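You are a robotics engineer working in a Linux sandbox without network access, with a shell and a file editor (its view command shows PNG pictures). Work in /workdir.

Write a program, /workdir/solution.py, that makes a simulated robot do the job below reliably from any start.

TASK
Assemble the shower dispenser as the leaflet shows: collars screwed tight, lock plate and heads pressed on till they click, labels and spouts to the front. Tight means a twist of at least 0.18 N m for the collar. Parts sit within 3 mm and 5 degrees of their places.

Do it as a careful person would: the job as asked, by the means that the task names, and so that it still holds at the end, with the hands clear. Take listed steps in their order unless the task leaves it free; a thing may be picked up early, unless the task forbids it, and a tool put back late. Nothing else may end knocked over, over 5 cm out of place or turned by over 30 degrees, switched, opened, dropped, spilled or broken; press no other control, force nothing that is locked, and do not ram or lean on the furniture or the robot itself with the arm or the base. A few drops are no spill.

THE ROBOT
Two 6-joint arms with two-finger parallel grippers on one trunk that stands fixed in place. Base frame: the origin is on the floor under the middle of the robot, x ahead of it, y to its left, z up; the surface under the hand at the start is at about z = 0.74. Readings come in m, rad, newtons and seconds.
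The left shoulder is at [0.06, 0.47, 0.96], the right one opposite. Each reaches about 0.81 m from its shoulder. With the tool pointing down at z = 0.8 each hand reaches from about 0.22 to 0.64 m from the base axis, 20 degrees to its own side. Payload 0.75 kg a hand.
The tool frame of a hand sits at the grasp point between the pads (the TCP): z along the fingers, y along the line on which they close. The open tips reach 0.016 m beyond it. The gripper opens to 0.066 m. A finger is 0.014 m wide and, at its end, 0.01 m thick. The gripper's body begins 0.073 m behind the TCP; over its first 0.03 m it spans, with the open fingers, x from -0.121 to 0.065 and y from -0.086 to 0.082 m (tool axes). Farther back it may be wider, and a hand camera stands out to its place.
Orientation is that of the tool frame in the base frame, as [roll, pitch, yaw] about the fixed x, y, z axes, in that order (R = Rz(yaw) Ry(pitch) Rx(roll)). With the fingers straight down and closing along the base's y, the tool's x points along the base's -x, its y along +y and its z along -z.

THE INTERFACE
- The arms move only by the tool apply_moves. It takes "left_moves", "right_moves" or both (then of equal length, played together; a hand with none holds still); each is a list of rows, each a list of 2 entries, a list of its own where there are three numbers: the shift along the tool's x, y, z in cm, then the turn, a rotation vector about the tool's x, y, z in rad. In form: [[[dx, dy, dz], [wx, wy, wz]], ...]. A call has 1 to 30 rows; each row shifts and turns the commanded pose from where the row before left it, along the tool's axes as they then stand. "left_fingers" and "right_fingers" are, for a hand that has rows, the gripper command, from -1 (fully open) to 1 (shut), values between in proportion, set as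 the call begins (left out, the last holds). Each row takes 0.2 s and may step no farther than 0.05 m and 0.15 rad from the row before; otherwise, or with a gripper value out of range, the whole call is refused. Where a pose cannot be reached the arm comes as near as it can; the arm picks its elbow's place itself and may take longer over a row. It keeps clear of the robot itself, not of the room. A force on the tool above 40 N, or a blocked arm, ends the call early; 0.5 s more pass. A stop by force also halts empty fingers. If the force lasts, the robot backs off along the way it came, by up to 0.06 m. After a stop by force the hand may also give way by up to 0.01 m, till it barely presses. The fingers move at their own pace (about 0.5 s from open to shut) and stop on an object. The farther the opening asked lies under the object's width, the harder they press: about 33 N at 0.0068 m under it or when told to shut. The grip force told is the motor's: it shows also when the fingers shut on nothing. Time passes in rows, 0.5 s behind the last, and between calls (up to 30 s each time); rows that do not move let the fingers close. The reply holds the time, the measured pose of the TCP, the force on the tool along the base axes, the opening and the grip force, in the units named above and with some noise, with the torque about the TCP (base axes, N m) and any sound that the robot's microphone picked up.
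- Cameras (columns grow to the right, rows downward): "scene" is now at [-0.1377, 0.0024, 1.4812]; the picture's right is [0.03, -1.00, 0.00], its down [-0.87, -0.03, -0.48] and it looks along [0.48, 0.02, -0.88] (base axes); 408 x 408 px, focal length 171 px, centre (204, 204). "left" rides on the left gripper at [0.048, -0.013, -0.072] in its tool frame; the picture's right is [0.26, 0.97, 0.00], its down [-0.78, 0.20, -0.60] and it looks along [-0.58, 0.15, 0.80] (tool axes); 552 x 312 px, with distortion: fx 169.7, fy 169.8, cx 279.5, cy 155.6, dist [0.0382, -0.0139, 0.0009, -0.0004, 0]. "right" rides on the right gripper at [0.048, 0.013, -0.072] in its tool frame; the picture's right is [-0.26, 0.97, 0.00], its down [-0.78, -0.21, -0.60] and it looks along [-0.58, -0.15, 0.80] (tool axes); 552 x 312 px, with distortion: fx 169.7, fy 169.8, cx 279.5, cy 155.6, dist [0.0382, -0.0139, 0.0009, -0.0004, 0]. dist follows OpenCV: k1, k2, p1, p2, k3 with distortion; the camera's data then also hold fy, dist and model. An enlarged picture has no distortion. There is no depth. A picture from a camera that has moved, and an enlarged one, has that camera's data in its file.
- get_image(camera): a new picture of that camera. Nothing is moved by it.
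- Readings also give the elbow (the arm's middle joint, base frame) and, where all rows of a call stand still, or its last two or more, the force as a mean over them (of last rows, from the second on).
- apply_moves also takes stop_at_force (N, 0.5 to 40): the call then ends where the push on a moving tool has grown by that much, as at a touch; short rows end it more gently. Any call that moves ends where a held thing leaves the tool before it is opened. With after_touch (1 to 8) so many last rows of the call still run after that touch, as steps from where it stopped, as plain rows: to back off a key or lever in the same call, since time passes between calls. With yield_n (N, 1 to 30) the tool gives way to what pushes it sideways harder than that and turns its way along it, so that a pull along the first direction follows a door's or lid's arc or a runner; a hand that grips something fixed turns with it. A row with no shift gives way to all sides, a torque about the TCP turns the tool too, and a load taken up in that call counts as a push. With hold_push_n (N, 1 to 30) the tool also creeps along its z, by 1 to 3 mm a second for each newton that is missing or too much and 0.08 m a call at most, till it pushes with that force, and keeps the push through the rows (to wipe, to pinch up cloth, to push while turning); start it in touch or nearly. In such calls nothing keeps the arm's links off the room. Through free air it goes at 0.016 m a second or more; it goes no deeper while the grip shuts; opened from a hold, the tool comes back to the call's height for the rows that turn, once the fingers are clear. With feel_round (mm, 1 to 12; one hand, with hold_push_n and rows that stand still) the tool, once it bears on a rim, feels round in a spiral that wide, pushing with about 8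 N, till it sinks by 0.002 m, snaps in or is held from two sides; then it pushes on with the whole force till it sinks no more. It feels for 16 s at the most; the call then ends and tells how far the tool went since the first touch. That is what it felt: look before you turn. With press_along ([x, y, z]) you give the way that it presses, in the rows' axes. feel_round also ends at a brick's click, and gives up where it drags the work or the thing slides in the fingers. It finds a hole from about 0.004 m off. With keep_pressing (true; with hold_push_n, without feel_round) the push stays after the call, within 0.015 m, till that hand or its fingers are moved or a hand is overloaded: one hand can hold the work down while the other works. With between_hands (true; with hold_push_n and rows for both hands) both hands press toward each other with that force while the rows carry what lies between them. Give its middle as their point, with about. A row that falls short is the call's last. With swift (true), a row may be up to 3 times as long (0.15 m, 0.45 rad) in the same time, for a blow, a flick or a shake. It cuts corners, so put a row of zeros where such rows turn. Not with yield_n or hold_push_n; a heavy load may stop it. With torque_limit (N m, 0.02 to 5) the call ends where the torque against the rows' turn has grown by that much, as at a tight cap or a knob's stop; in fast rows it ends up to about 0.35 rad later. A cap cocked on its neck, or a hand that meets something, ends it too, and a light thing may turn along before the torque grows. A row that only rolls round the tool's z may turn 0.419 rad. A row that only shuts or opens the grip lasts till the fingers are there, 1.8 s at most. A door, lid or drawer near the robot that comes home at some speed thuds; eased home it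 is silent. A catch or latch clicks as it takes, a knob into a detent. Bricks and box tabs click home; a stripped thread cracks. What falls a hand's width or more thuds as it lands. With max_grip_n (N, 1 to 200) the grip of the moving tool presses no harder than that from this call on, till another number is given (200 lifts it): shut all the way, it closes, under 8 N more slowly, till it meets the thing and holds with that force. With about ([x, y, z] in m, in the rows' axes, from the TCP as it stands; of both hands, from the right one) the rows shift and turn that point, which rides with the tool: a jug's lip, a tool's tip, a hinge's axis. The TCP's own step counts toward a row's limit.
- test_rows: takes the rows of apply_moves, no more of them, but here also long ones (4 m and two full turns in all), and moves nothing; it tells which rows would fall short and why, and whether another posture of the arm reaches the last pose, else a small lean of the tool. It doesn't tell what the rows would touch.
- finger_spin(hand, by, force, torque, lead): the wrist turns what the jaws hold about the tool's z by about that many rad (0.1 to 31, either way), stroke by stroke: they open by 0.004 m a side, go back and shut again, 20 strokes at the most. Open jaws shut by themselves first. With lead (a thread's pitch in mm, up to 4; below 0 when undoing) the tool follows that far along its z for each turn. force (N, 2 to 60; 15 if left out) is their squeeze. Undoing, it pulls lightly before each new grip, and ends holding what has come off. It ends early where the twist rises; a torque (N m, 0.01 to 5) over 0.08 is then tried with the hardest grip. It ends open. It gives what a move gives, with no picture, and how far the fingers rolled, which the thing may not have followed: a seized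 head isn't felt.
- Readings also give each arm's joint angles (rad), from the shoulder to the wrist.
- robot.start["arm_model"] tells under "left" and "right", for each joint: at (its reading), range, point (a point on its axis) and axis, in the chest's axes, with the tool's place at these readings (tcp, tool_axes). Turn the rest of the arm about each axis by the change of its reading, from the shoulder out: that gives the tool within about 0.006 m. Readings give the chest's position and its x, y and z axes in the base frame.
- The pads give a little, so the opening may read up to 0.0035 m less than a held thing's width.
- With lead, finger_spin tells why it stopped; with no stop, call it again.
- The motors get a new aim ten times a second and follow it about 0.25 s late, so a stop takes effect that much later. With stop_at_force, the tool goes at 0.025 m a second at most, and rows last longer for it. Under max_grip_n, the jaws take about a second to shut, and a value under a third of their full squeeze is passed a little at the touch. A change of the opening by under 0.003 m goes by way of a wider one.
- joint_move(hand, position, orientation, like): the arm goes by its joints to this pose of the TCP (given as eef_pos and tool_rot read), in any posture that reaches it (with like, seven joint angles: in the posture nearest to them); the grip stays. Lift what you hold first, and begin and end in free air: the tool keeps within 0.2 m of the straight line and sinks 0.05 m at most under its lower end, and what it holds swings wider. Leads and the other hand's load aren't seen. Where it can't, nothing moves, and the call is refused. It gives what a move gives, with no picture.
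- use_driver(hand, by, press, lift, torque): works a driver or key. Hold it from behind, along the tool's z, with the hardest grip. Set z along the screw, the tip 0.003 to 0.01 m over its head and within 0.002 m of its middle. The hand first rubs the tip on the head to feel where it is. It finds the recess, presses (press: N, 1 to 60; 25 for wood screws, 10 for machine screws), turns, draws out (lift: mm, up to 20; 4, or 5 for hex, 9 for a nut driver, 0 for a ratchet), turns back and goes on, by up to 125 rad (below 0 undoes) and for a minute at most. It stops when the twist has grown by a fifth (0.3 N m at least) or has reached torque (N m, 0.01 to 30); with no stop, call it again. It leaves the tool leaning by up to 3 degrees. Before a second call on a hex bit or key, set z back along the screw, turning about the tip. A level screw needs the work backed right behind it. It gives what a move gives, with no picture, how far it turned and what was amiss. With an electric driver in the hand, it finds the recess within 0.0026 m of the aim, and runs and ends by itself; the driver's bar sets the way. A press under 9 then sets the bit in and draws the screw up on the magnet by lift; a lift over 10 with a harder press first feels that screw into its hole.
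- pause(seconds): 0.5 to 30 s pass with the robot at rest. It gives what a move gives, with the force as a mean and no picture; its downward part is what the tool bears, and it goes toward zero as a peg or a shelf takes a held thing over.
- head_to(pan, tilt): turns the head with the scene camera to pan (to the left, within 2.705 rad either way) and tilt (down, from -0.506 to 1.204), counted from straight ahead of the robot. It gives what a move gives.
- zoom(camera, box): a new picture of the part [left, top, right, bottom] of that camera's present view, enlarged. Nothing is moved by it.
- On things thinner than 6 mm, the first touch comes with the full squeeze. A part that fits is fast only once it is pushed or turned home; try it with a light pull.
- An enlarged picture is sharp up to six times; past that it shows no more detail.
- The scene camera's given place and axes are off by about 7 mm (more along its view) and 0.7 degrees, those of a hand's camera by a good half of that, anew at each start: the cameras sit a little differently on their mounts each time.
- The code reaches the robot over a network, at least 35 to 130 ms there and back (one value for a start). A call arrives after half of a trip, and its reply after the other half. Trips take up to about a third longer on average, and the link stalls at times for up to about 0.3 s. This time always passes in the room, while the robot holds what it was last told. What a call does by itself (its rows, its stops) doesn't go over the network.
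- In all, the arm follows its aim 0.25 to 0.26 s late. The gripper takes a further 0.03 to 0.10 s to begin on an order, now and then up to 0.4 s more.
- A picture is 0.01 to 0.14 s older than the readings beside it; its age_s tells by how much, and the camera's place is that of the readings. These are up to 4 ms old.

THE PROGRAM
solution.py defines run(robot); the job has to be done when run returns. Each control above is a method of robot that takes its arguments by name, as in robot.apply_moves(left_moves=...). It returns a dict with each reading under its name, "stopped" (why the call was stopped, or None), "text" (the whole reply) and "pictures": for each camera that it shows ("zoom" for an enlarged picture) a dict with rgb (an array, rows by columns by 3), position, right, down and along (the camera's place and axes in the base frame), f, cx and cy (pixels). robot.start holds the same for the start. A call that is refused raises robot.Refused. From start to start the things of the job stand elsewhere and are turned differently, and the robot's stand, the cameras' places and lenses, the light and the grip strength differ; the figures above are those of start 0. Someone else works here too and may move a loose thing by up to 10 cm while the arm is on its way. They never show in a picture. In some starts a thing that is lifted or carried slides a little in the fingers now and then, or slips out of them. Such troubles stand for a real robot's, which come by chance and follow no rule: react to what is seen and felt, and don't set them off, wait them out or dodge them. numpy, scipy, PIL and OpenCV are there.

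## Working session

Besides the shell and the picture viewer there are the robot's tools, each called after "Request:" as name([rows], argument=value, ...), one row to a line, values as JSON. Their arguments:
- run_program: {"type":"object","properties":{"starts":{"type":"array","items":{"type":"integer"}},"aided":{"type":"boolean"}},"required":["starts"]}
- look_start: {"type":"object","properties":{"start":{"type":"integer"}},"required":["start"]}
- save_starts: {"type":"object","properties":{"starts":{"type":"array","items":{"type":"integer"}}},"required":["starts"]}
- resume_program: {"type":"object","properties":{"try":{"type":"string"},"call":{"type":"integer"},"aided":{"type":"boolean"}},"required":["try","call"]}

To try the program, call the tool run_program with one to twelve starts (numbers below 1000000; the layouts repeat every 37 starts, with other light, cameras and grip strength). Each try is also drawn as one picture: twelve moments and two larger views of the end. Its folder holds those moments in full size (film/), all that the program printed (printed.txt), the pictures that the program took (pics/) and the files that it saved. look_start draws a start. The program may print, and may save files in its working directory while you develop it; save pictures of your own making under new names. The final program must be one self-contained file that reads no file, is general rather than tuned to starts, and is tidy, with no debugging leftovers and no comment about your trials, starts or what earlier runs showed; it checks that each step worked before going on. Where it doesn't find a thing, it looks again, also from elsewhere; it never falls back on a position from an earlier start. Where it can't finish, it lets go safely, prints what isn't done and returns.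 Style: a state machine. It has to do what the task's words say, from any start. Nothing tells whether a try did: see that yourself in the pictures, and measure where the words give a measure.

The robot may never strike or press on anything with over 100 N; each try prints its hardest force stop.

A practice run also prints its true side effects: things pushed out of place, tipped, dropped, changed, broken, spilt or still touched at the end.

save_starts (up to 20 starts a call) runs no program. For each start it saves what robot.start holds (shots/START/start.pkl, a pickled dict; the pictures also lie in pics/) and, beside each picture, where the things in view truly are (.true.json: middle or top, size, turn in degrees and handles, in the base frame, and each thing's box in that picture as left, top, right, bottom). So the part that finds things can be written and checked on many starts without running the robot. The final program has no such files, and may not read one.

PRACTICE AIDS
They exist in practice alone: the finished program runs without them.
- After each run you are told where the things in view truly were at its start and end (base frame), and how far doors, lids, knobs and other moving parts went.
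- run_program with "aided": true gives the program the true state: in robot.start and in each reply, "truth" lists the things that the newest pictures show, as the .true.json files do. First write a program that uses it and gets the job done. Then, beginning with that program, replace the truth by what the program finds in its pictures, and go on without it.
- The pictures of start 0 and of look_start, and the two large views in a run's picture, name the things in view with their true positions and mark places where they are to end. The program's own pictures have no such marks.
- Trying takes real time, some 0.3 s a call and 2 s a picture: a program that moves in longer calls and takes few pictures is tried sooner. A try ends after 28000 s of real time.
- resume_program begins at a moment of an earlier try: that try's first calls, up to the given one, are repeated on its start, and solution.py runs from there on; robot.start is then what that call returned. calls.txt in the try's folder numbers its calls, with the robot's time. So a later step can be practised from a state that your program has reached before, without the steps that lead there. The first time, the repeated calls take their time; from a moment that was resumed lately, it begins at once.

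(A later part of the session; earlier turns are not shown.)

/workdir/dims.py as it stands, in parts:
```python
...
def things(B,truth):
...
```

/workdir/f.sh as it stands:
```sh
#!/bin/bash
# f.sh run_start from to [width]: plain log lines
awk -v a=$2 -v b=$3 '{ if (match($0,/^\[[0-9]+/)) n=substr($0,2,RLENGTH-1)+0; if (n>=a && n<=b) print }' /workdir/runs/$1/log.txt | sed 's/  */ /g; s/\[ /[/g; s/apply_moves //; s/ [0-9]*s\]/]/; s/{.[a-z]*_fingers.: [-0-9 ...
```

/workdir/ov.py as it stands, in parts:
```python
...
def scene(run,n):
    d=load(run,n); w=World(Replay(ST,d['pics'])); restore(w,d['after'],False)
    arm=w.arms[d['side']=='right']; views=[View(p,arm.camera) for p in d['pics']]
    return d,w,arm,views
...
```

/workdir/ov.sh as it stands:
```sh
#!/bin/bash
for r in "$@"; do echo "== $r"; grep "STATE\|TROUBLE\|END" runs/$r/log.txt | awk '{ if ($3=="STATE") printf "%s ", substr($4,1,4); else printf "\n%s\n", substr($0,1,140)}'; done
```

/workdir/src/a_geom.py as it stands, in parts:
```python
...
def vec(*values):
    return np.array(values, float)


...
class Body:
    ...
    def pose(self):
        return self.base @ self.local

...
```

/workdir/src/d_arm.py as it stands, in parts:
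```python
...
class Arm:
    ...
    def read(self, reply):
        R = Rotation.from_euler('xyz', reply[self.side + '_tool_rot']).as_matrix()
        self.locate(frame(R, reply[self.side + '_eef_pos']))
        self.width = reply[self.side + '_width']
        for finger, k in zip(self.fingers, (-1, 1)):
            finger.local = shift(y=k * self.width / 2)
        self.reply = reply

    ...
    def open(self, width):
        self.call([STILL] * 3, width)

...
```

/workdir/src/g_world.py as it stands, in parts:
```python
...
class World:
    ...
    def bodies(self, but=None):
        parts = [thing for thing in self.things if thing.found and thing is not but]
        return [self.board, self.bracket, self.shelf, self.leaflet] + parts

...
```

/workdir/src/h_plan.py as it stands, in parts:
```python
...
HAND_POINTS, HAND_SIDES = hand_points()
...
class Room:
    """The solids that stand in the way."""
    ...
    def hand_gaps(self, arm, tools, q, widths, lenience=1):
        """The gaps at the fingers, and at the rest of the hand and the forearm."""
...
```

Request:
run_program(starts=[1000,1001,1003,1004,1009,1012,1019,1021], aided=false)

```text
start 1000: the program ran to its end; ended at 1494 s after 1299 calls; force stops 1, the hardest at 40 N; side effects: none; picture: runs/038_start1000/film.png
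truly, at the start (base frame, m): shampoo bottle middle [0.329, 0.112, 0.803], turned 126.0 degrees; pump middle [0.515, 0.24, 0.816], turned -90.0 degrees; conditioner bottle middle [0.44, 0.076, 0.803], turned 80.0 degrees; pump middle [0.515, 0.18, 0.816], turned -90.0 degrees; body wash bottle middle [0.267, 0.232, 0.803], turned 12.0 degrees; pump middle [0.515, 0.12, 0.816], turned -90.0 degrees; collar middle [0.34, -0.255, 0.758], turned -90.0 degrees; pump head middle [0.491, -0.275, 0.772], turned -90.0 degrees; collar middle [0.327, -0.317, 0.758], turned 38.0 degrees; pump head middle [0.491, -0.335, 0.772], turned -90.0 degrees; collar middle [0.34, -0.375, 0.758], turned -90.0 degrees; pump head middle [0.491, -0.395, 0.772], turned -90.0 degrees; lock plate middle [0.51, -0.09, 0.766], turned -90.0 degrees; dispenser bracket middle [0.345, -0.06, 0.806], turned -90.0 degrees; dispenser parts board middle [0.415, -0.06, 0.792], turned -90.0 degrees
truly, at the end (base frame, m): shampoo bottle middle [0.346, 0.005, 0.811], turned -90.0 degrees; pump middle [0.346, -0.124, 0.836], turned -29.0 degrees; conditioner bottle middle [0.346, -0.059, 0.811], turned -90.0 degrees; body wash bottle middle [0.346, -0.123, 0.811], turned -90.0 degrees; pump middle [0.346, -0.059, 0.836], turned -131.0 degrees; collar middle [0.346, 0.005, 0.862], turned -83.0 degrees; pump head middle [0.332, 0.005, 0.896], turned -91.0 degrees; collar middle [0.346, -0.123, 0.862], turned 91.0 degrees; pump head middle [0.332, -0.124, 0.896], turned -90.0 degrees; collar middle [0.346, -0.059, 0.862], turned 19.0 degrees; pump head middle [0.332, -0.059, 0.896], turned -91.0 degrees; lock plate middle [0.346, -0.059, 0.854], turned 90.0 degrees; yellow cloth middle [0.419, 0.465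, 0.746]
Trouble: the orange bottle does not go into its place.
Trouble: the orange bottle has shifted too far in the fingers.
Trouble: the part has slipped in the left hand.
The dispenser is assembled.

start 1001: the program ran to its end; ended at 1454 s after 1129 calls; force stops 0; side effects: none; picture: runs/038_start1001/film.png
truly, at the start (base frame, m): shampoo bottle middle [0.49, 0.471, 0.803], turned 96.0 degrees; pump middle [0.515, 0.39, 0.816], turned -90.0 degrees; conditioner bottle middle [0.261, 0.049, 0.803], turned -44.0 degrees; pump middle [0.515, 0.33, 0.816], turned -90.0 degrees; body wash bottle middle [0.628, 0.292, 0.765], turned -60.0 degrees; pump middle [0.515, 0.27, 0.816], turned -90.0 degrees; collar middle [0.34, -0.105, 0.758], turned -90.0 degrees; pump head middle [0.491, -0.125, 0.772], turned -90.0 degrees; collar middle [0.34, -0.165, 0.758], turned -90.0 degrees; pump head middle [0.491, -0.185, 0.772], turned -90.0 degrees; collar middle [0.34, -0.225, 0.758], turned -90.0 degrees; pump head middle [0.491, -0.245, 0.772], turned -90.0 degrees; lock plate middle [0.51, 0.06, 0.766], turned -90.0 degrees; dispenser bracket middle [0.345, 0.09, 0.806], turned -90.0 degrees; dispenser parts board middle [0.415, 0.09, 0.792], turned -90.0 degrees
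truly, at the end (base frame, m): shampoo bottle middle [0.346, 0.153, 0.811], turned -90.0 degrees; pump middle [0.346, 0.026, 0.836], turned -165.0 degrees; conditioner bottle middle [0.347, 0.089, 0.811], turned -90.0 degrees; pump middle [0.346, 0.089, 0.836], turned -178.0 degrees; body wash bottle middle [0.346, 0.026, 0.811], turned -90.0 degrees; pump middle [0.347, 0.153, 0.836], turned -1.0 degrees; collar middle [0.347, 0.089, 0.862], turned 5.0 degrees; pump head middle [0.332, 0.089, 0.896], turned -90.0 degrees; collar middle [0.346, 0.026, 0.862], turned 40.0 degrees; pump head middle [0.333, 0.153, 0.896], turned -89.0 degrees; collar middle [0.346, 0.153, 0.862], turned 66.0 degrees; pump head middle [0.332, 0.027, 0.896], turned -91.0 degrees; lock plate middle [0.346, 0.089, 0.854], turned -90.0 degrees; yellow cloth middle [0.419, 0.615, 0.746]
Trouble: the right camera does not show the board and the bracket where they were.
Trouble: the right camera does not show the board and the bracket where they were.
Trouble: the left camera does not show the board and the bracket where they were.
The dispenser is assembled.

start 1003: the program ran to its end; ended at 1472 s after 1134 calls; force stops 0; side effects: none; picture: runs/038_start1003/film.png
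truly, at the start (base frame, m): shampoo bottle middle [0.37, 0.267, 0.803], turned 155.0 degrees; pump middle [0.465, 0.39, 0.816], turned -90.0 degrees; conditioner bottle middle [0.408, 0.424, 0.803], turned 109.0 degrees; pump middle [0.465, 0.33, 0.816], turned -90.0 degrees; body wash bottle middle [0.265, 0.452, 0.803], turned -136.0 degrees; pump middle [0.465, 0.27, 0.816], turned -90.0 degrees; collar middle [0.31, -0.102, 0.758], turned 122.0 degrees; pump head middle [0.441, -0.125, 0.772], turned -90.0 degrees; collar middle [0.29, -0.165, 0.758], turned -90.0 degrees; pump head middle [0.441, -0.185, 0.772], turned -90.0 degrees; collar middle [0.29, -0.225, 0.758], turned -90.0 degrees; pump head middle [0.441, -0.245, 0.772], turned -90.0 degrees; lock plate middle [0.46, 0.06, 0.766], turned -90.0 degrees; dispenser bracket middle [0.295, 0.09, 0.806], turned -90.0 degrees; dispenser parts board middle [0.365, 0.09, 0.792], turned -90.0 degrees; leaflet middle [0.675, 0.138, 0.873], turned -83.0 degrees
truly, at the end (base frame, m): shampoo bottle middle [0.296, 0.154, 0.811], turned -90.0 degrees; pump middle [0.296, 0.154, 0.836], turned -75.0 degrees; conditioner bottle middle [0.296, 0.09, 0.811], turned -90.0 degrees; pump middle [0.295, 0.09, 0.836], turned -166.0 degrees; body wash bottle middle [0.295, 0.026, 0.811], turned -90.0 degrees; collar middle [0.296, 0.154, 0.862], turned -142.0 degrees; pump head middle [0.282, 0.09, 0.896], turned -89.0 degrees; collar middle [0.295, 0.026, 0.862], turned -69.0 degrees; pump head middle [0.282, 0.027, 0.896], turned -91.0 degrees; collar middle [0.296, 0.09, 0.862], turned -39.0 degrees; pump head middle [0.282, 0.154, 0.896], turned -90.0 degrees; lock plate middle [0.296, 0.09, 0.854], turned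 90.0 degrees; yellow cloth middle [0.369, 0.615, 0.746]
Trouble: the left camera does not show the board and the bracket where they were.
Trouble: the head is not to be made out in the fingers.
The dispenser is assembled.

start 1004: the program ran to its end; ended at 1291 s after 1014 calls; force stops 1, the hardest at 40 N; side effects: none; picture: runs/038_start1004/film.png
truly, at the start (base frame, m): shampoo bottle middle [0.334, 0.243, 0.803], turned 171.0 degrees; pump middle [0.565, 0.34, 0.816], turned -90.0 degrees; conditioner bottle middle [0.48, 0.335, 0.803], turned 137.0 degrees; pump middle [0.565, 0.28, 0.816], turned -90.0 degrees; body wash bottle middle [0.349, 0.391, 0.803], turned -69.0 degrees; pump middle [0.565, 0.22, 0.816], turned -90.0 degrees; collar middle [0.375, -0.163, 0.758], turned -63.0 degrees; pump head middle [0.541, -0.175, 0.772], turned -90.0 degrees; collar middle [0.394, -0.225, 0.758], turned -100.0 degrees; pump head middle [0.541, -0.235, 0.772], turned -90.0 degrees; collar middle [0.39, -0.275, 0.758], turned -90.0 degrees; pump head middle [0.541, -0.295, 0.772], turned -90.0 degrees; lock plate middle [0.56, 0.01, 0.766], turned -90.0 degrees; dispenser bracket middle [0.395, 0.04, 0.806], turned -90.0 degrees; dispenser parts board middle [0.465, 0.04, 0.792], turned -90.0 degrees
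truly, at the end (base frame, m): shampoo bottle middle [0.396, 0.104, 0.811], turned -91.0 degrees; pump middle [0.396, 0.04, 0.836], turned -1.0 degrees; conditioner bottle middle [0.396, 0.04, 0.811], turned -90.0 degrees; pump middle [0.397, 0.104, 0.836], turned -135.0 degrees; body wash bottle middle [0.396, -0.024, 0.811], turned -90.0 degrees; pump middle [0.396, -0.024, 0.836], turned -37.0 degrees; collar middle [0.396, 0.104, 0.862], turned 2.0 degrees; pump head middle [0.383, 0.04, 0.896], turned -90.0 degrees; collar middle [0.396, -0.024, 0.862], turned 117.0 degrees; pump head middle [0.382, -0.024, 0.896], turned -89.0 degrees; collar middle [0.396, 0.04, 0.862], turned -53.0 degrees; pump head middle [0.383, 0.105, 0.896], turned -91.0 degrees; lock plate middle [0.396, 0.04, 0.854], turned -90.0 degrees
The dispenser is assembled.

start 1009: the program ran to its end; ended at 1132 s after 908 calls; force stops 0; side effects: none; picture: runs/038_start1009/film.png
truly, at the start (base frame, m): shampoo bottle middle [0.336, 0.237, 0.803], turned 110.0 degrees; pump middle [0.465, 0.29, 0.816], turned -90.0 degrees; conditioner bottle middle [0.348, 0.158, 0.803], turned 123.0 degrees; pump middle [0.465, 0.23, 0.816], turned -90.0 degrees; body wash bottle middle [0.445, 0.368, 0.803], turned 116.0 degrees; pump middle [0.465, 0.17, 0.816], turned -90.0 degrees; collar middle [0.29, -0.205, 0.758], turned -90.0 degrees; pump head middle [0.441, -0.225, 0.772], turned -90.0 degrees; collar middle [0.29, -0.265, 0.758], turned -90.0 degrees; pump head middle [0.441, -0.285, 0.772], turned -90.0 degrees; collar middle [0.29, -0.325, 0.758], turned -90.0 degrees; pump head middle [0.441, -0.345, 0.772], turned -90.0 degrees; lock plate middle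 [0.46, -0.04, 0.766], turned -90.0 degrees; dispenser bracket middle [0.295, -0.01, 0.806], turned -90.0 degrees; dispenser parts board middle [0.365, -0.01, 0.792], turned -90.0 degrees; leaflet middle [0.712, -0.031, 0.873], turned -77.0 degrees
truly, at the end (base frame, m): shampoo bottle middle [0.296, 0.054, 0.811], turned -90.0 degrees; conditioner bottle middle [0.296, -0.009, 0.811], turned -90.0 degrees; pump middle [0.296, -0.01, 0.836], turned -90.0 degrees; body wash bottle middle [0.295, -0.074, 0.811], turned -90.0 degrees; pump middle [0.296, -0.074, 0.836], turned 14.0 degrees; collar middle [0.296, -0.009, 0.862], turned 36.0 degrees; pump head middle [0.282, -0.074, 0.896], turned -90.0 degrees; collar middle [0.295, -0.074, 0.862], turned 18.0 degrees; pump head middle [0.282, 0.054, 0.896], turned -91.0 degrees; collar middle [0.296, 0.054, 0.862], turned -10.0 degrees; pump head middle [0.283, -0.01, 0.896], turned -91.0 degrees; lock plate middle [0.296, -0.01, 0.854], turned 90.0 degrees; yellow cloth middle [0.369, 0.515, 0.746]
The dispenser is assembled.

start 1012: the program ran to its end; ended at 1067 s after 864 calls; force stops 1, the hardest at 40 N; side effects: none; picture: runs/038_start1012/film.png
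truly, at the start (base frame, m): shampoo bottle middle [0.335, 0.146, 0.803], turned 17.0 degrees; pump middle [0.565, 0.24, 0.816], turned -90.0 degrees; conditioner bottle middle [0.479, 0.196, 0.803], turned -64.0 degrees; pump middle [0.565, 0.18, 0.816], turned -90.0 degrees; body wash bottle middle [0.47, 0.03, 0.803], turned 173.0 degrees; pump middle [0.565, 0.12, 0.816], turned -90.0 degrees; collar middle [0.401, -0.258, 0.758], turned 24.0 degrees; pump head middle [0.541, -0.275, 0.772], turned -90.0 degrees; collar middle [0.39, -0.315, 0.758], turned -90.0 degrees; pump head middle [0.541, -0.335, 0.772], turned -90.0 degrees; collar middle [0.39, -0.375, 0.758], turned -90.0 degrees; pump head middle [0.541, -0.395, 0.772], turned -90.0 degrees; lock plate middle [0.56, -0.09, 0.766], turned -90.0 degrees; dispenser bracket middle [0.395, -0.06, 0.806], turned -90.0 degrees; dispenser parts board middle [0.465, -0.06, 0.792], turned -90.0 degrees
truly, at the end (base frame, m): shampoo bottle middle [0.396, 0.004, 0.811], turned -90.0 degrees; pump middle [0.395, -0.124, 0.836], turned 2.0 degrees; conditioner bottle middle [0.396, -0.059, 0.811], turned -90.0 degrees; pump middle [0.396, 0.004, 0.836], turned -86.0 degrees; body wash bottle middle [0.396, -0.124, 0.811], turned -90.0 degrees; pump middle [0.396, -0.059, 0.836], turned -169.0 degrees; collar middle [0.396, -0.124, 0.862], turned -149.0 degrees; pump head middle [0.382, 0.004, 0.896], turned -91.0 degrees; collar middle [0.396, -0.059, 0.862], turned 97.0 degrees; pump head middle [0.381, -0.124, 0.896], turned -90.0 degrees; collar middle [0.396, 0.004, 0.862], turned -159.0 degrees; pump head middle [0.382, -0.059, 0.896], turned -90.0 degrees; lock plate middle [0.396, -0.06, 0.854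], turned -90.0 degrees
The dispenser is assembled.

start 1019: the program ran to its end; ended at 1472 s after 1158 calls; force stops 0; side effects: none; picture: runs/038_start1019/film.png
truly, at the start (base frame, m): shampoo bottle middle [0.347, 0.404, 0.803], turned -23.0 degrees; pump middle [0.565, 0.39, 0.816], turned -90.0 degrees; conditioner bottle middle [0.465, 0.386, 0.803], turned 126.0 degrees; pump middle [0.565, 0.33, 0.816], turned -90.0 degrees; body wash bottle middle [0.554, 0.464, 0.803], turned 101.0 degrees; pump middle [0.565, 0.27, 0.816], turned -90.0 degrees; collar middle [0.39, -0.105, 0.758], turned -90.0 degrees; pump head middle [0.541, -0.125, 0.772], turned -90.0 degrees; collar middle [0.39, -0.165, 0.758], turned -90.0 degrees; pump head middle [0.541, -0.185, 0.772], turned -90.0 degrees; collar middle [0.383, -0.218, 0.758], turned -74.0 degrees; pump head middle [0.541, -0.245, 0.772], turned -90.0 degrees; lock plate middle [0.56, 0.06, 0.766], turned -90.0 degrees; dispenser bracket middle [0.395, 0.09, 0.806], turned -90.0 degrees; dispenser parts board middle [0.465, 0.09, 0.792], turned -90.0 degrees
truly, at the end (base frame, m): shampoo bottle middle [0.401, 0.151, 0.811], turned -87.0 degrees; pump middle [0.408, 0.023, 0.836], turned 63.0 degrees; conditioner bottle middle [0.405, 0.087, 0.811], turned -87.0 degrees; body wash bottle middle [0.408, 0.023, 0.811], turned -86.0 degrees; collar middle [0.405, 0.087, 0.862], turned -23.0 degrees; pump head middle [0.391, 0.085, 0.896], turned -86.0 degrees; collar middle [0.408, 0.023, 0.862], turned -53.0 degrees; pump head middle [0.395, 0.022, 0.896], turned -88.0 degrees; collar middle [0.401, 0.151, 0.862], turned 55.0 degrees; pump head middle [0.386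, 0.15, 0.896], turned -87.0 degrees; lock plate middle [0.405, 0.087, 0.854], turned -87.0 degrees
Trouble: the left camera does not show the board and the bracket where they were.
The dispenser is assembled.

start 1021: the program ran to its end; ended at 1242 s after 888 calls; force stops 0; side effects: none; picture: runs/038_start1021/film.png
truly, at the start (base frame, m): shampoo bottle middle [0.485, 0.209, 0.803], turned 166.0 degrees; pump middle [0.565, 0.44, 0.816], turned -90.0 degrees; conditioner bottle middle [0.363, 0.321, 0.803], turned -86.0 degrees; pump middle [0.565, 0.38, 0.816], turned -90.0 degrees; body wash bottle middle [0.458, 0.375, 0.803], turned 38.0 degrees; pump middle [0.565, 0.32, 0.816], turned -90.0 degrees; collar middle [0.39, -0.055, 0.758], turned -90.0 degrees; pump head middle [0.541, -0.075, 0.772], turned -90.0 degrees; collar middle [0.39, -0.115, 0.758], turned -90.0 degrees; pump head middle [0.541, -0.135, 0.772], turned -90.0 degrees; collar middle [0.39, -0.175, 0.758], turned -90.0 degrees; pump head middle [0.541, -0.195, 0.772], turned -90.0 degrees; lock plate middle [0.56, 0.11, 0.766], turned -90.0 degrees; dispenser bracket middle [0.395, 0.14, 0.806], turned -90.0 degrees; dispenser parts board middle [0.465, 0.14, 0.792], turned -90.0 degrees; leaflet middle [0.788, 0.156, 0.873], turned -98.0 degrees
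truly, at the end (base frame, m): shampoo bottle middle [0.396, 0.203, 0.811], turned -90.0 degrees; conditioner bottle middle [0.397, 0.139, 0.811], turned -90.0 degrees; pump middle [0.397, 0.139, 0.836], turned -179.0 degrees; body wash bottle middle [0.396, 0.075, 0.811], turned -90.0 degrees; pump middle [0.397, 0.203, 0.836], turned -46.0 degrees; collar middle [0.397, 0.139, 0.862], turned 109.0 degrees; pump head middle [0.383, 0.075, 0.896], turned -90.0 degrees; collar middle [0.396, 0.203, 0.862], turned 51.0 degrees; pump head middle [0.383, 0.204, 0.896], turned -91.0 degrees; collar middle [0.396, 0.075, 0.862], turned -133.0 degrees; pump head middle [0.383, 0.139, 0.896], turned -90.0 degrees; lock plate middle [0.397, 0.139, 0.854], turned -90.0 degrees
The dispenser is assembled.
```

```bash
cd /workdir; ./ov.sh 038_start1000 038_start1001 038_start1003 038_start1004 038_start1009 038_start1012 038_start1019 038_start1021 | cut -c1-420; grep -h "RELOCATED bracket" runs/038_start10*/log.txt | cut -c1-120
```

```text
== 038_start1000
prep surv insp chec insp chec take carr put_ chec take carr put_ chec insp chec take carr put_ 
[290 282s] TROUBLE Trouble('the orange bottle does not go into its place') 
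reco surv carr put_ 
[345 340s] TROUBLE Trouble('the orange bottle has shifted too far in the fingers') 
reco surv carr set_ chec take carr 
[390 401s] TROUBLE Trouble('the part has slipped in the left hand') 
reco surv insp chec insp chec insp chec insp chec take carr set_ chec take carr put_ chec take carr put_ chec take carr put_ chec take carr put_ chec take carr put_ chec fast take carr put_ chec fast take carr put_ chec fast take carr put_ chec fast take carr put_ fast take carr put_ fast take carr put_ fast revi fast leve fast fast leve fast fast leve fast fini 
[1299 1494s] END real 3283 cpu 190
== 038_start1001
prep surv take carr put_ chec insp chec take carr put_ chec insp chec insp chec insp chec take carr set_ chec take carr set_ chec take carr put_ chec take carr put_ chec take carr put_ chec take carr put_ chec take carr put_ chec fast take carr put_ chec fast take 
[542 704s] TROUBLE Trouble('the right camera does not show the board and the bracket where they were') 
reco surv take 
[557 721s] TROUBLE Trouble('the right camera does not show the board and the bracket where they were') 
reco surv take carr put_ chec fast take carr put_ chec fast take carr put_ fast take carr put_ fast take carr set_ chec take carr set_ chec take carr set_ chec take carr set_ chec take carr 
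[969 1274s] TROUBLE Trouble('the left camera does not show the board and the bracket where they were') 
reco surv carr put_ fast stra fast revi fast leve fast fast leve fast fast leve fast fini 
[1129 1454s] END real 3207 cpu 229
== 038_start1003
prep surv insp chec take carr put_ chec insp chec insp chec insp chec 
[71 91s] TROUBLE Trouble('the left camera does not show the board and the bracket where they were') 
reco surv insp chec insp chec insp chec take carr put_ chec insp chec take carr set_ chec insp chec take carr put_ chec take carr put_ chec take carr put_ chec take carr put_ chec take carr put_ chec fast take carr put_ chec fast take carr put_ chec fast take carr put_ chec fast take carr put_ fast take carr put_ fast take carr set_ chec take take carr set_ chec take carr put_ 
[1034 1356s] TROUBLE Trouble('the head is not to be made out in the fingers') 
reco surv carr put_ fast revi fast leve fast fast leve fast fast leve fast fini 
[1134 1472s] END real 3172 cpu 203
== 038_start1004
prep surv take carr put_ chec insp chec take carr put_ chec insp chec insp chec take carr put_ chec take carr put_ chec take carr put_ chec take carr put_ chec take carr put_ chec fast take carr put_ chec fast take carr put_ chec fast take carr put_ chec fast take carr put_ fast take carr put_ fast take carr set_ chec take take carr set_ chec take carr set_ chec take carr put_ fast revi fast leve fast fast leve fast 
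[1014 1291s] END real 2701 cpu 180
== 038_start1009
prep surv insp chec insp chec take carr put_ chec take carr put_ chec insp chec insp chec insp chec insp chec take carr set_ chec insp chec insp chec take carr put_ chec take carr put_ chec take carr put_ chec take carr put_ chec take carr put_ chec fast take carr put_ chec fast take carr put_ chec fast take carr put_ chec fast take carr put_ fast take carr put_ fast take carr put_ fast revi fast leve fast fast leve 
[908 1132s] END real 2445 cpu 145
== 038_start1012
prep surv take carr put_ chec insp chec take carr put_ chec insp chec insp chec take carr put_ chec take carr put_ chec take carr put_ chec take carr put_ chec take carr put_ chec fast take carr put_ chec fast take carr put_ chec fast take carr put_ chec fast take carr put_ fast take carr put_ fast take carr put_ fast revi fast leve fast fast leve fast fast leve fast fini 
[864 1067s] END real 2354 cpu 119
== 038_start1019
prep surv take carr put_ chec insp chec insp chec insp chec take carr put_ chec insp chec insp chec insp chec take carr set_ chec insp chec insp chec take carr put_ chec take carr put_ chec take carr put_ chec take carr put_ chec take carr put_ chec fast take carr put_ chec fast take carr put_ chec fast take carr put_ chec fast take carr put_ fast take carr set_ chec take take carr set_ chec take carr put_ fast take 
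[1034 1331s] TROUBLE Trouble('the left camera does not show the board and the bracket where they were') 
reco surv carr put_ fast revi fast leve fast fast leve fast fast stra fast leve fast fini 
[1158 1472s] END real 3129 cpu 227
== 038_start1021
prep surv take carr put_ chec insp chec take carr put_ chec insp chec take carr put_ chec take carr put_ chec take carr put_ chec take carr put_ chec take carr put_ chec fast take carr put_ chec fast take carr put_ chec fast take carr put_ chec fast take carr put_ fast take carr set_ chec take carr put_ fast take carr set_ chec take carr put_ fast stra fast revi fast leve fast fast leve fast fast stra fast leve fast 
[888 1242s] END real 2574 cpu 160
[302 298s]   RELOCATED bracket [ 0.9  0.   0.  -0.   0.  -0.7]
[357 356s]   RELOCATED bracket [ 0.6  0.1  0.  -0.   0.  -0.6]
[1047 1342s]   RELOCATED bracket [ 1.3 -1.7  0.  -0.   0.   0.2]
```

```bash
cd /workdir; grep "LOOK" runs/038_start1019/log.txt | sed 's/  */ /g; s/\[ /[/g' | awk '{n=split($0,a,"br "); if (a[2]!=last) {split(substr(a[2],2),b," "); if ((b[1]-x)^2+(b[2]-y)^2>1.5) {print substr($0,1,200); x=b[1]; y=b[2]}}}' | head -20; grep -n "stopped\|force" runs/038_start10{00,04,12}/log.txt | sed 's/  */ /g' | cut -c1-260
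```

```text
[656 805s] LOOK 89 right tool [-0.3 60.5 169.9] moved [0.9 0.3 0.1 -0.1 -0.1 -0.1] board 0.60 202 br [0.7 -1.1 0.2]
[918 1164s] LOOK 124 right tool [153.4 -214.5 77. ] moved [0.3 0.3 -0.1 -0.1 -0. 0.1] board 0.90 299 br [1.7 -2.7 -0.2]
[968 1228s] LOOK 132 right tool [-1. -3.5 176.1] moved [-0.5 0.1 0.3 0. -0.1 -0.1] board 0.83 232 br [0.8 -1.7 -0.2]
[1052 1357s] LOOK 142 left tool [-15.8 106.2 197.5] moved [-0. -0.2 0.1 -0.1 0.2 -0.2] board 0.81 332 br [9. -3.2 3.3]
runs/038_start1000/log.txt:542:[390 401s] apply_moves l 10 F [ 5.7 -9.3 0.6] M -0.05 w 0.1 g 22 stopped in row 9 (left hand): the held thing left the tool; the commanded pose is now the measured one stopped in row 9 (left hand): the held thing left the tool; t
runs/038_start1000/log.txt:1808:[1251 1443s] apply_moves r 2 F [ -8.4 -15. -2.3] M -0.02 w 6.5 g 0 stopped in row 2 (right hand): the force on the tool passed its limit at 40 N (the readings are from after the stop); the commanded pose is now the measured one 
runs/038_start1004/log.txt:1525:[1007 1280s] apply_moves r 2 F [-1.8 -2. 0.1] M -0.00 w 7.0 g 0 stopped in row 2 (right hand): the force on the tool passed its limit at 40 N (the readings are from after the stop); the commanded pose is now the measured one sto
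runs/038_start1012/log.txt:1225:[820 1019s] apply_moves r 2 F [-0.7 -1.1 1.2] M 0.01 w 6.2 g 0 stopped in row 2 (right hand): the force on the tool passed its limit at 40 N (the readings are from after the stop); the commanded pose is now the measured one stop
```

```bash
cd /workdir; ./f.sh 038_start1019 1012 1062 230
```

```text
[1012] l 10 F [-9.7 14.6 -3. ] M -0.03 w 41.1 g 0 
[1013] l 10 F [-13.3 18.7 4.8] M 0.24 w 41.1 g 0 
[1013] arrived left [5.6 5.9 -0.3 0.3 -0.4 -0.4]
[1015] LOOK 139 left tool [-61.9 -191.3 68.6] moved [0.4 0.8 1.8 -0.1 -0.1 0.1] board 0.90 88 br [1.4 -1.4 -0. ]
[1015] head cr 0.81 c[-58.6 -193.4 8.6] yaw -100.6 lean 20.9 
[1016] l 1 F [-9.7 7.9 6.2] M 0.35 w 41.1 g 0 
[1017] l 1 F [9.2 -27.2 -3.2] M 0.25 w 41.1 g 0 
[1018] l 1 F [-4.8 -1.4 -5.2] M 0.34 w 41.1 g 0 
[1018] settle True [4.8 5. -2. 0.4 0. -0.5] -> [0.6 0.5 -1. -0. 0.3 0.5]
[1019] l 5 F [-13. 19.6 4.2] M -0.02 w 41.1 g 0 
[1019] glide True [-1.5 -10.4 -30. -0. 0.3 0.5] -> [-15.7 -6.8 -1.8 0.3 1.1 -0.1]
[1021] LOOK 140 left tool [-43.5 -190. 39. ] moved [-0.1 0.3 -0.4 -0.3 -0.4 0.2] board 0.54 151 br [1.7 -1.5 -0.1]
[1021] head cr 0.71 c[-58.5 -193.3 8.4] yaw -100.6 lean 21.0 
[1022] l 1 F [-12. 21.8 3.7] M -0.01 w 41.1 g 0 
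[1023] l 1 F [16. -26.7 -6.7] M -0.05 w 41.1 g 0 
[1024] l 1 F [15. -26. -6.7] M 0.04 w 41.1 g 0 
[1024] settle True [-15.7 -7.1 -1.5 0.4 1.3 -0.3] -> [-0.6 0.2 -0.9 0.1 0.2 0.1]
[1025] l 3 F [-12.2 23.1 3.4] M -0.05 w 41.1 g 0 
[1025] glide True [-1.6 -4.7 -14. 0.1 0.2 0.1] -> [-0.3 -0.8 0.2 0. -0.1 -0.1]
[1025] settle True [-0.3 -0.8 0.2 0. -0.1 -0.1] -> [-0.3 -0.8 0.2 0. -0.1 -0.1]
[1026] l 4 {'max_grip_n': 200, 'left_fingers': 1.0} F [-6.6 12.2 3.3] M 0.02 w 23.3 g 30 
[1027] l 5 F [9.1 -17. -6.9] M 0.03 w 23.3 g 30 
[1027] glide True [0. 0. 30. 0. 0. 0.] -> [-1. 1.6 -2.1 0.5 0.3 -0. ]
[1027] STATE carry head
[1028] l 10 F [9.8 -23.7 2.2] M -0.00 w 23.3 g 31 
[1029] l 10 F [9.7 -19.3 2.1] M -0.05 w 23.3 g 30 
[1030] l 10 F [10.5 -15.5 1.9] M 0.03 w 23.3 g 30 
[1031] l 10 F [9.6 -11.3 0.7] M 0.02 w 23.4 g 30 
[1032] l 10 F [-9.5 8.5 -1.2] M 0.00 w 23.4 g 30 
[1032] arrived left [0.7 -1. -0.3 0.1 -0. 0.2]
[1034] LOOK 141 left FAILED tool [-23.3 105.8 200.5] moved [0.2 -0.5 -0.1 -0. -0. 0. ] board 0.43 275 br [1.7 -1.5 -0.1]
[1034] pump cr 0.59 c[2. 61.8 86.6] yaw -30.0 lean 0.3 
[1034] TROUBLE Trouble('the left camera does not show the board and the bracket where they were') 
[1034] STATE recover head
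[1035] l 5 F [1.6 -0.4 -7.6] M -0.01 w 23.4 g 30 
[1035] glide True [0. 0. 30. 0. 0. 0.] -> [-0.2 0. 3.3 -0.2 -0.1 0. ]
[1035] STATE survey head
[1036] l 10 F [12.4 -3.3 2.8] M -0.04 w 23.4 g 30 
[1037] l 10 F [9.6 1.6 4.8] M 0.01 w 23.4 g 30 
[1038] l 9 F [5.7 4.1 5.7] M -0.00 w 23.4 g 30 
[1038] arrived left [-0.7 -0.5 -0.9 0.5 0.2 0.1]
[1047] RELOCATED bracket [1.3 -1.7 0. -0. 0. 0.2]
[1047] SURVEY
[1047] STATE carry head
[1048] l 10 F [-8.1 -1. -5.5] M 0.02 w 23.4 g 30 
[1049] l 10 F [-9.7 3.4 -3.3] M 0.03 w 23.4 g 30 
[1050] l 9 F [-9.1 7.4 -1.3] M 0.04 w 23.4 g 30 
[1050] arrived left [-3.1 -0.9 2.9 -0.5 0.1 -0.2]
[1052] LOOK 142 left tool [-15.8 106.2 197.5] moved [-0. -0.2 0.1 -0.1 0.2 -0.2] board 0.81 332 br [9. -3.2 3.3]
[1052] pump cr 0.45 c[5.3 60.3 86.5] yaw -27.0 lean 0.3 
[1053] l 8 F [-11.4 10.4 -3. ] M -0.05 w 23.4 g 30 
[1053] glide True [21.3 -45.7 2.7 -0.5 -0. 0.2] -> [-0.3 0.6 -0.6 -0.3 -0. 0.1]
[1055] LOOK 143 left tool [5.5 59.6 201.5] moved [-0.3 -0.3 0.7 -0. -0. -0.1] board 0.78 372 br [9. -3.1 3.3]
[1055] head cr 0.57 c[-8.4 59.2 190.4] yaw 4.0 lean 3.3 inhand [0.4 -0.9 20.9 -1.9 2.2 -57.2]
[1055] pump cr 0.44 c[5.6 60.4 86.5] yaw -27.1 lean 0.2 
[1056] l 1 F [13.9 -13.5 1.1] M 0.02 w 23.4 g 30 
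[1056] settle True [-0.3 -0.2 -2.6 -3. 1.2 -0.8] -> [-0.9 0.7 0.6 -0. 0.3 -0.1]
[1058] LOOK 144 left tool [6.1 59.9 198.8] moved [-0.5 0.1 0.4 -0.1 -0.1 -0. ] board 0.78 376 br [9. -2.8 3.3]
[1058] head cr 0.63 c[-8.1 59. 187.9] yaw 3.4 lean 0.7 inhand [0.4 -1. 20.9 -2.2 2.8 -57.2]
[1058] pump cr 0.40 c[5.4 60.6 86.4] yaw -27.0 lean 0.2 
[1059] l 4 F [1. -2.1 4.6] M 0.01 w 23.4 g 30 
[1059] glide True [-0.4 1. -23.9 -0.5 0.4 -0.1] -> [1.1 0.5 -2.1 -0. 0.1 0.3]
[1061] LOOK 145 left tool [4.5 60.2 176.9] moved [-0.1 -0.2 0. -0.1 -0.1 -0. ] board 0.76 375 br [9. -2.8 3.3]
[1061] head cr 0.67 c[-9.4 59.3 166.4] yaw 2.8 lean 0.5 inhand [0.7 -0.9 20.7 -2.2 3.4 -57.2]
[1061] pump cr 0.38 c[5.5 60.6 86.4] yaw -26.9 lean 0.2 
[1062] l 1 F [9.8 -10.2 -0.5] M -0.07 w 23.4 g 30 
```

```bash
cd /workdir; ./f.sh 038_start1000 195 292 200 | grep -v "^\[[0-9]*\] [lr] [0-9]* F" | head -90; cat ov.py
```

```text
[195] glide True [0.1 -0.2 -8. 0.1 -0.1 -0.1] -> [0.8 0.5 -6. 0.4 0.4 0.2]
[196] glide True [0.8 0.5 -10. 0.4 0.4 0.2] -> [-0.4 3.1 -10. 1. 0.9 0.7]
[197] glide True [0. 0. 1.7 0. 0. 0. ] -> [-0.1 -0.8 1.5 -0.2 0. -0.1]
[199] LOOK 29 left tool [-1.7 -63.8 142.7] moved [0.2 0.1 -0.1 -0.1 -0.1 0. ] board 0.80 70 br [0.2 0.3 0.4]
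[199] orange bottle cr 0.54 c[0.4 -64.7 88.9] yaw -0.1 lean 2.0 inhand [70.1 -0.2 81.4 -39. 0.7 -42. ]
[207] settle False [1.4 -0.5 2.8 -1.6 -1.2 0.6] -> [-0.4 -0.4 1.4 -0.2 -0.2 0.3]
[209] LOOK 30 left tool [-1.9 -60.8 143.6] moved [0. 0.6 -0.5 0. 0. 0.1] board 0.84 70 br [0.2 0.3 0.4]
[209] orange bottle cr 0.52 c[1.4 -63.1 89.7] yaw 0.3 lean 0.8 inhand [70.4 -0.3 81.5 -39.3 0.7 -41.7]
[217] settle False [-0.3 -1.1 2.1 -0.6 -0.5 0.1] -> [-2.4 -0.8 1.1 -0.2 0.3 -0. ]
[219] LOOK 31 left tool [-1.4 -60.6 144.3] moved [-0. -0.2 -0.2 0. 0.1 0.1] board 0.87 71 br [0.2 0.3 0.3]
[219] orange bottle cr 0.53 c[2.8 -63.5 90.7] yaw 0.5 lean 0.4 inhand [70.1 -0.3 81.3 -39.4 0.7 -41.6]
[220] settle True [-2.5 -0.6 1. -0.3 0.2 -0.3] -> [0.3 0.1 -0.7 0.1 -0.2 -0.2]
[222] LOOK 32 left tool [-3.3 -60.3 146.4] moved [0. 0.2 0.4 0. 0. -0. ] board 0.79 72 br [0.1 0.3 0.2]
[222] orange bottle cr 0.54 c[0.4 -63.7 93.2] yaw 0.8 lean 0.2 inhand [69.7 -0.3 81.2 -39.3 0.6 -41.7]
[223] glide True [-0.1 -0. -8. 0.1 -0.2 -0.6] -> [1.3 -0.4 -3.2 0.3 0.2 0.2]
[224] glide True [1.3 -0.4 -8. 0.3 0.2 0.2] -> [-0.7 2.7 -8.5 0.9 0.7 0.4]
[225] glide True [-0.7 2.7 -9.9 0.9 0.7 0.4] -> [-1. 2.7 -9.6 1.2 0.7 0.4]
[226] glide True [0. 0. 3. 0. 0. 0.] -> [-0.3 -0.2 -0.4 0.3 -0.2 0.1]
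[228] LOOK 33 left tool [-1.7 -62.6 145.7] moved [0.4 0.1 0.5 -0.1 -0.1 0. ] board 0.84 61 br [0.1 0.3 0.3]
[228] orange bottle cr 0.33 c[0.9 -65.8 93.7] yaw 1.8 lean 2.5 inhand [70.1 -0.1 79.4 -38.7 0. -42.3]
[233] settle True [-2.4 4.2 -2. 1.9 1.6 -1.5] -> [-0.2 0.1 1.2 -0.1 -0.2 -0. ]
[235] LOOK 34 left tool [-0.6 -61.9 142.7] moved [-0. 0.2 -0. 0. -0. 0.1] board 0.86 72 br [0.1 0.3 0.3]
[235] orange bottle cr 0.53 c[0.3 -63.6 90.8] yaw 0.5 lean 0.5 inhand [69.8 -0.6 79.2 -38.8 0.3 -42.2]
[236] glide True [-0.7 0.3 -8. -0.1 -0.5 -0.2] -> [-1.1 1.1 -0.8 0.1 -0.3 -0.3]
[237] glide True [-1.1 1.1 -8. 0.1 -0.3 -0.3] -> [-0.9 1.2 0.7 0.1 -0.4 -0.4]
[238] glide True [-0.9 1.2 -8. 0.1 -0.4 -0.4] -> [-0.1 1.9 -2.5 0.2 0.1 -0.2]
[239] glide True [-0.1 1.9 -6. 0.2 0.1 -0.2] -> [-0.2 2.6 -5.9 0.4 0.6 0.2]
[240] glide True [-0.2 2.6 -8. 0.4 0.6 0.2] -> [-0.5 3. -8. 0.6 0.6 0.2]
[241] glide True [0. 0. 22.3 0. 0. 0. ] -> [-2.1 1.4 0.5 0. -0.4 -0.5]
[243] LOOK 35 left tool [1.5 -65.8 143.2] moved [0. 0.1 0.1 0.1 -0. 0.1] board 0.82 71 br [0. 0.2 0.3]
[243] orange bottle cr 0.44 c[1.9 -67. 91.7] yaw 2.1 lean 0.5 inhand [70.8 -0.2 77.8 -39. -0.3 -42. ]
[245] settle True [-1.9 2.2 0.1 -0.1 0.4 -1.8] -> [-0.3 -0.3 1.1 -0.2 0. 0.5]
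[247] LOOK 36 left tool [0.8 -63.5 141.9] moved [0.2 -0.1 -0.2 -0. -0.1 0.1] board 0.80 71 br [-0.1 0.2 0.4]
[247] orange bottle cr 0.54 c[0.7 -64.8 90.5] yaw 0.3 lean 0.3 inhand [71. -0.3 77.6 -39.1 -0.4 -41.9]
[248] glide True [-0.1 0.3 -8. -0.3 0.1 0. ] -> [0.1 0.1 -0.3 0.2 -0.1 -0.3]
[249] glide True [0.1 0.1 -8. 0.2 -0.1 -0.3] -> [0.2 -0.2 -1.6 0.3 -0.1 -0.5]
[250] glide True [0.2 -0.2 -8. 0.3 -0.1 -0.5] -> [0.2 -0.1 -2. 0.3 -0.2 -0.5]
[251] glide True [0.2 -0.1 -6. 0.3 -0.2 -0.5] -> [-0.1 -0. -5.6 0.4 -0.3 -0.5]
[252] glide True [-0.1 -0. -8. 0.4 -0.3 -0.5] -> [-0.6 1.3 -8.2 1. -0.1 -0.4]
[253] glide True [0. 0. 21.5 0. 0. 0. ] -> [-0. -1.7 0.8 -0.4 -0.3 -0.3]
[255] LOOK 37 left tool [1.2 -62.9 142.4] moved [-0. 0. 0.1 0. -0.1 0.1] board 0.82 69 br [-0.1 0.2 0.4]
[255] orange bottle cr 0.56 c[0.6 -64.7 90.8] yaw 1.8 lean 0.2 inhand [71.3 0.1 77.5 -39.2 -0.9 -41.8]
[258] settle True [0.3 1.8 0.9 0.2 0.1 -1.4] -> [0.2 0.2 0.1 -0.1 0. 0.3]
[260] LOOK 38 left tool [1.9 -62. 143.1] moved [0.4 -0.1 -0.1 0. -0.1 0. ] board 0.82 71 br [-0.2 0.1 0.4]
[260] orange bottle cr 0.52 c[1. -63.4 91.4] yaw 0.6 lean 0.2 inhand [71.6 -0.2 77.4 -39.2 -0.8 -41.7]
[261] glide True [-0.3 0.4 -8. -0.2 -0.1 -0.2] -> [1. 0.3 -0.4 0.2 -0.3 -0.5]
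[262] glide True [1. 0.3 -8. 0.2 -0.3 -0.5] -> [0.5 0.2 -1.7 0.4 -0.6 -0.7]
[263] glide True [0.5 0.2 -8. 0.4 -0.6 -0.7] -> [0.5 0.4 -1.4 0.4 -0.6 -0.7]
[264] glide True [0.5 0.4 -6. 0.4 -0.6 -0.7] -> [0.6 1. -4.7 0.5 -0.4 -0.7]
[265] glide True [0.6 1. -8. 0.5 -0.4 -0.7] -> [0.3 1.5 -7.9 0.9 -0.2 -0.7]
[266] glide True [0. 0. 22.1 0. 0. 0. ] -> [-0.3 -1.6 2.4 -0.1 -0.1 -0.2]
[268] LOOK 39 left tool [1.7 -61.4 141. ] moved [0. 0.1 -0. -0.1 -0.1 0.1] board 0.76 67 br [-0.3 0.1 0.5]
[268] orange bottle cr 0.53 c[1. -64.2 88.6] yaw 0.9 lean 1.0 inhand [71.6 -0.2 78.3 -39.2 -0.6 -41.8]
[276] settle False [-1.5 1.1 3. 1. -0.3 -0.4] -> [-2. 0.6 -1. 0. 0.1 -0.3]
[278] LOOK 40 left tool [1.3 -62.8 145.3] moved [-0.1 -0.1 0.2 -0. -0.1 0. ] board 0.80 70 br [-0.3 0. 0.5]
[278] orange bottle cr 0.55 c[1.1 -64.9 92.8] yaw 0.8 lean 0.2 inhand [71.6 -0.3 78.4 -39.3 -0.6 -41.7]
[286] settle False [-2. 0.8 -1.1 -0. 0.1 -0.3] -> [0.7 -0.5 1.5 -0. 0. 0.4]
[288] LOOK 41 left tool [-0.9 -61.3 142.5] moved [0.3 0.2 -0.2 0. -0. 0.1] board 0.74 73 br [-0.3 0.1 0.5]
[288] orange bottle cr 0.53 c[-1. -63.6 90.1] yaw 0.5 lean 0.3 inhand [71.6 -0.4 78.4 -39.5 -0.5 -41.5]
[290] settle True [0.5 -0.6 1.6 -0.2 -0.3 0. ] -> [0.3 0.3 1.9 0.1 -0.2 -0.2]
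[290] TROUBLE Trouble('the orange bottle does not go into its place') 
[290] STATE recover orange bottle
[291] glide True [0. 0. 30. 0. 0. 0.] -> [-0.4 -0.2 -1.2 0.1 0. 0.2]
[291] STATE survey orange bottle
# ov.py run:n:pic ... -> overlays with current models (refit)
exec(open('dev.py').read())
import re
src=open('dbg.py').read()
exec(src[src.index('def frames'):src.index('_view = View')])
ST=pickle.load(open('shots/1/start.pkl','rb'))
def scene(run,n):
    d=load(run,n); w=World(Replay(ST,d['pics'])); restore(w,d['after'],False)
    arm=w.arms[d['side']=='right']; views=[View(p,arm.camera) for p in d['pics']]
    return d,w,arm,views
if __name__=='__main__':
    ims=[]
    for a in sys.argv[1:]:
        run,n,k=a.split(':'); d,w,arm,views=scene(run,int(n)); v=views[int(k)]
        bl=[b for b in w.bodies()+arm.fingers if b is not w.leaflet]
        ims+= [draw(v,[],scale=1.7),draw(v,bl,bl,scale=1.7,apart=5)]
    grid(ims,2)
```

```bash
cd /workdir; ./f.sh 038_start1019 1003 1011 260; sed -n '1017,1028p' runs/038_start1019/calls.txt | cut -c1-420; python - <<'E'
exec(open('ov.py').read().split("if __name__")[0])
for n in (139,140):
    d,w,arm,views=scene('038_start1019',n); print(arm.q, arm.pose().round(2))
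    room=Room(w.bodies(but=w.things[d['focus'][0]])); f,b=room.hand_gaps(arm,arm.pose()[None],arm.q[None],vec(arm.width)); k=b[0].argmin(); print(f.min(),b.min(),k, (HAND_POINTS[HAND_SIDES==0][k]*1e3) if k<(HAND_SIDES==0).sum() else 'forearm')
E
python ov.py 038_start1019:139:0 038_start1019:140:0
```

```text
[1004] RELOCATED head [-0.2 -2.7 3. -15. 1.5 2.2]
[1004] LOOK 137 right tool [-59.1 -214.8 67.3] moved [-0.1 0.7 0.4 -0.3 0.2 0.1] board 0.82 166 br [1.3 -1.3 -0.1]
[1004] head cr 0.77 c[-58.3 -193.2 7.9] yaw -100.9 lean 20.8 
[1006] LOOK 138 right tool [-59. -215.2 67.3] moved [0.2 -0.3 -0. 0.1 0.3 0. ] board 0.82 171 br [1.4 -1.4 -0. ]
[1006] head cr 0.75 c[-58.2 -193.3 8.5] yaw -100.7 lean 20.9 
[1006] STATE take 
[1006] MOVE cost 2.39 left head head on the pump in the green bottle from [-59.8 -201.9 24.5] z [-0.1 -0.4 -0.9] x [0.1 -0.9 0.3] to [1.5 62. 158.1] z [0. 0. -1.] x [1. 0.2 0. ] w 24.5
[1007] r 9 F [10.3 5.1 -2.6] M 0.02 w 41.2 g 0 
[1008] r 9 F [11.1 0.4 1.4] M 0.02 w 41.2 g 0 
[1009] r 9 F [4.9 -3.8 4.8] M 0.06 w 41.2 g 0 
[1009] arrived right [-0. 0.4 0.5 -0.8 0.2 -0.1]
[1010] l 11 F [-9.1 -0.7 -8. ] M 0.00 w 41.1 g 0 
[1011] l 11 F [-11.2 7.5 -5.1] M -0.02 w 41.1 g 0 
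1017 1302.6 s apply_moves
1018 1303.4 s apply_moves
1019 1305.1 s apply_moves
1020 1305.2 s get_image
1021 1305.4 s zoom
1022 1307.4 s apply_moves
1023 1308.2 s apply_moves
1024 1309.0 s apply_moves
1025 1310.2 s apply_moves
1026 1311.8 s apply_moves
1027 1313.4 s apply_moves
1028 1320.5 s apply_moves
[-1.06  1.    0.81 -0.23  1.05 -2.53] [[ 0.08 -0.99 -0.07 -0.06]
 [-0.93 -0.05 -0.36 -0.19]
 [ 0.35  0.09 -0.93  0.07]
 [ 0.    0.    0.    1.  ]]
0.014316916465759277 0.00871974229812622 0 [-38. -86. -73.]
[-1.04  1.08  0.74 -0.22  1.04 -2.49] [[ 0.07 -1.   -0.05 -0.04]
 [-0.93 -0.05 -0.36 -0.19]
 [ 0.36  0.07 -0.93  0.04]
 [ 0.    0.    0.    1.  ]]
0.013035058975219727 0.00021746009588241577 72 [-62. -22. -92.]
```

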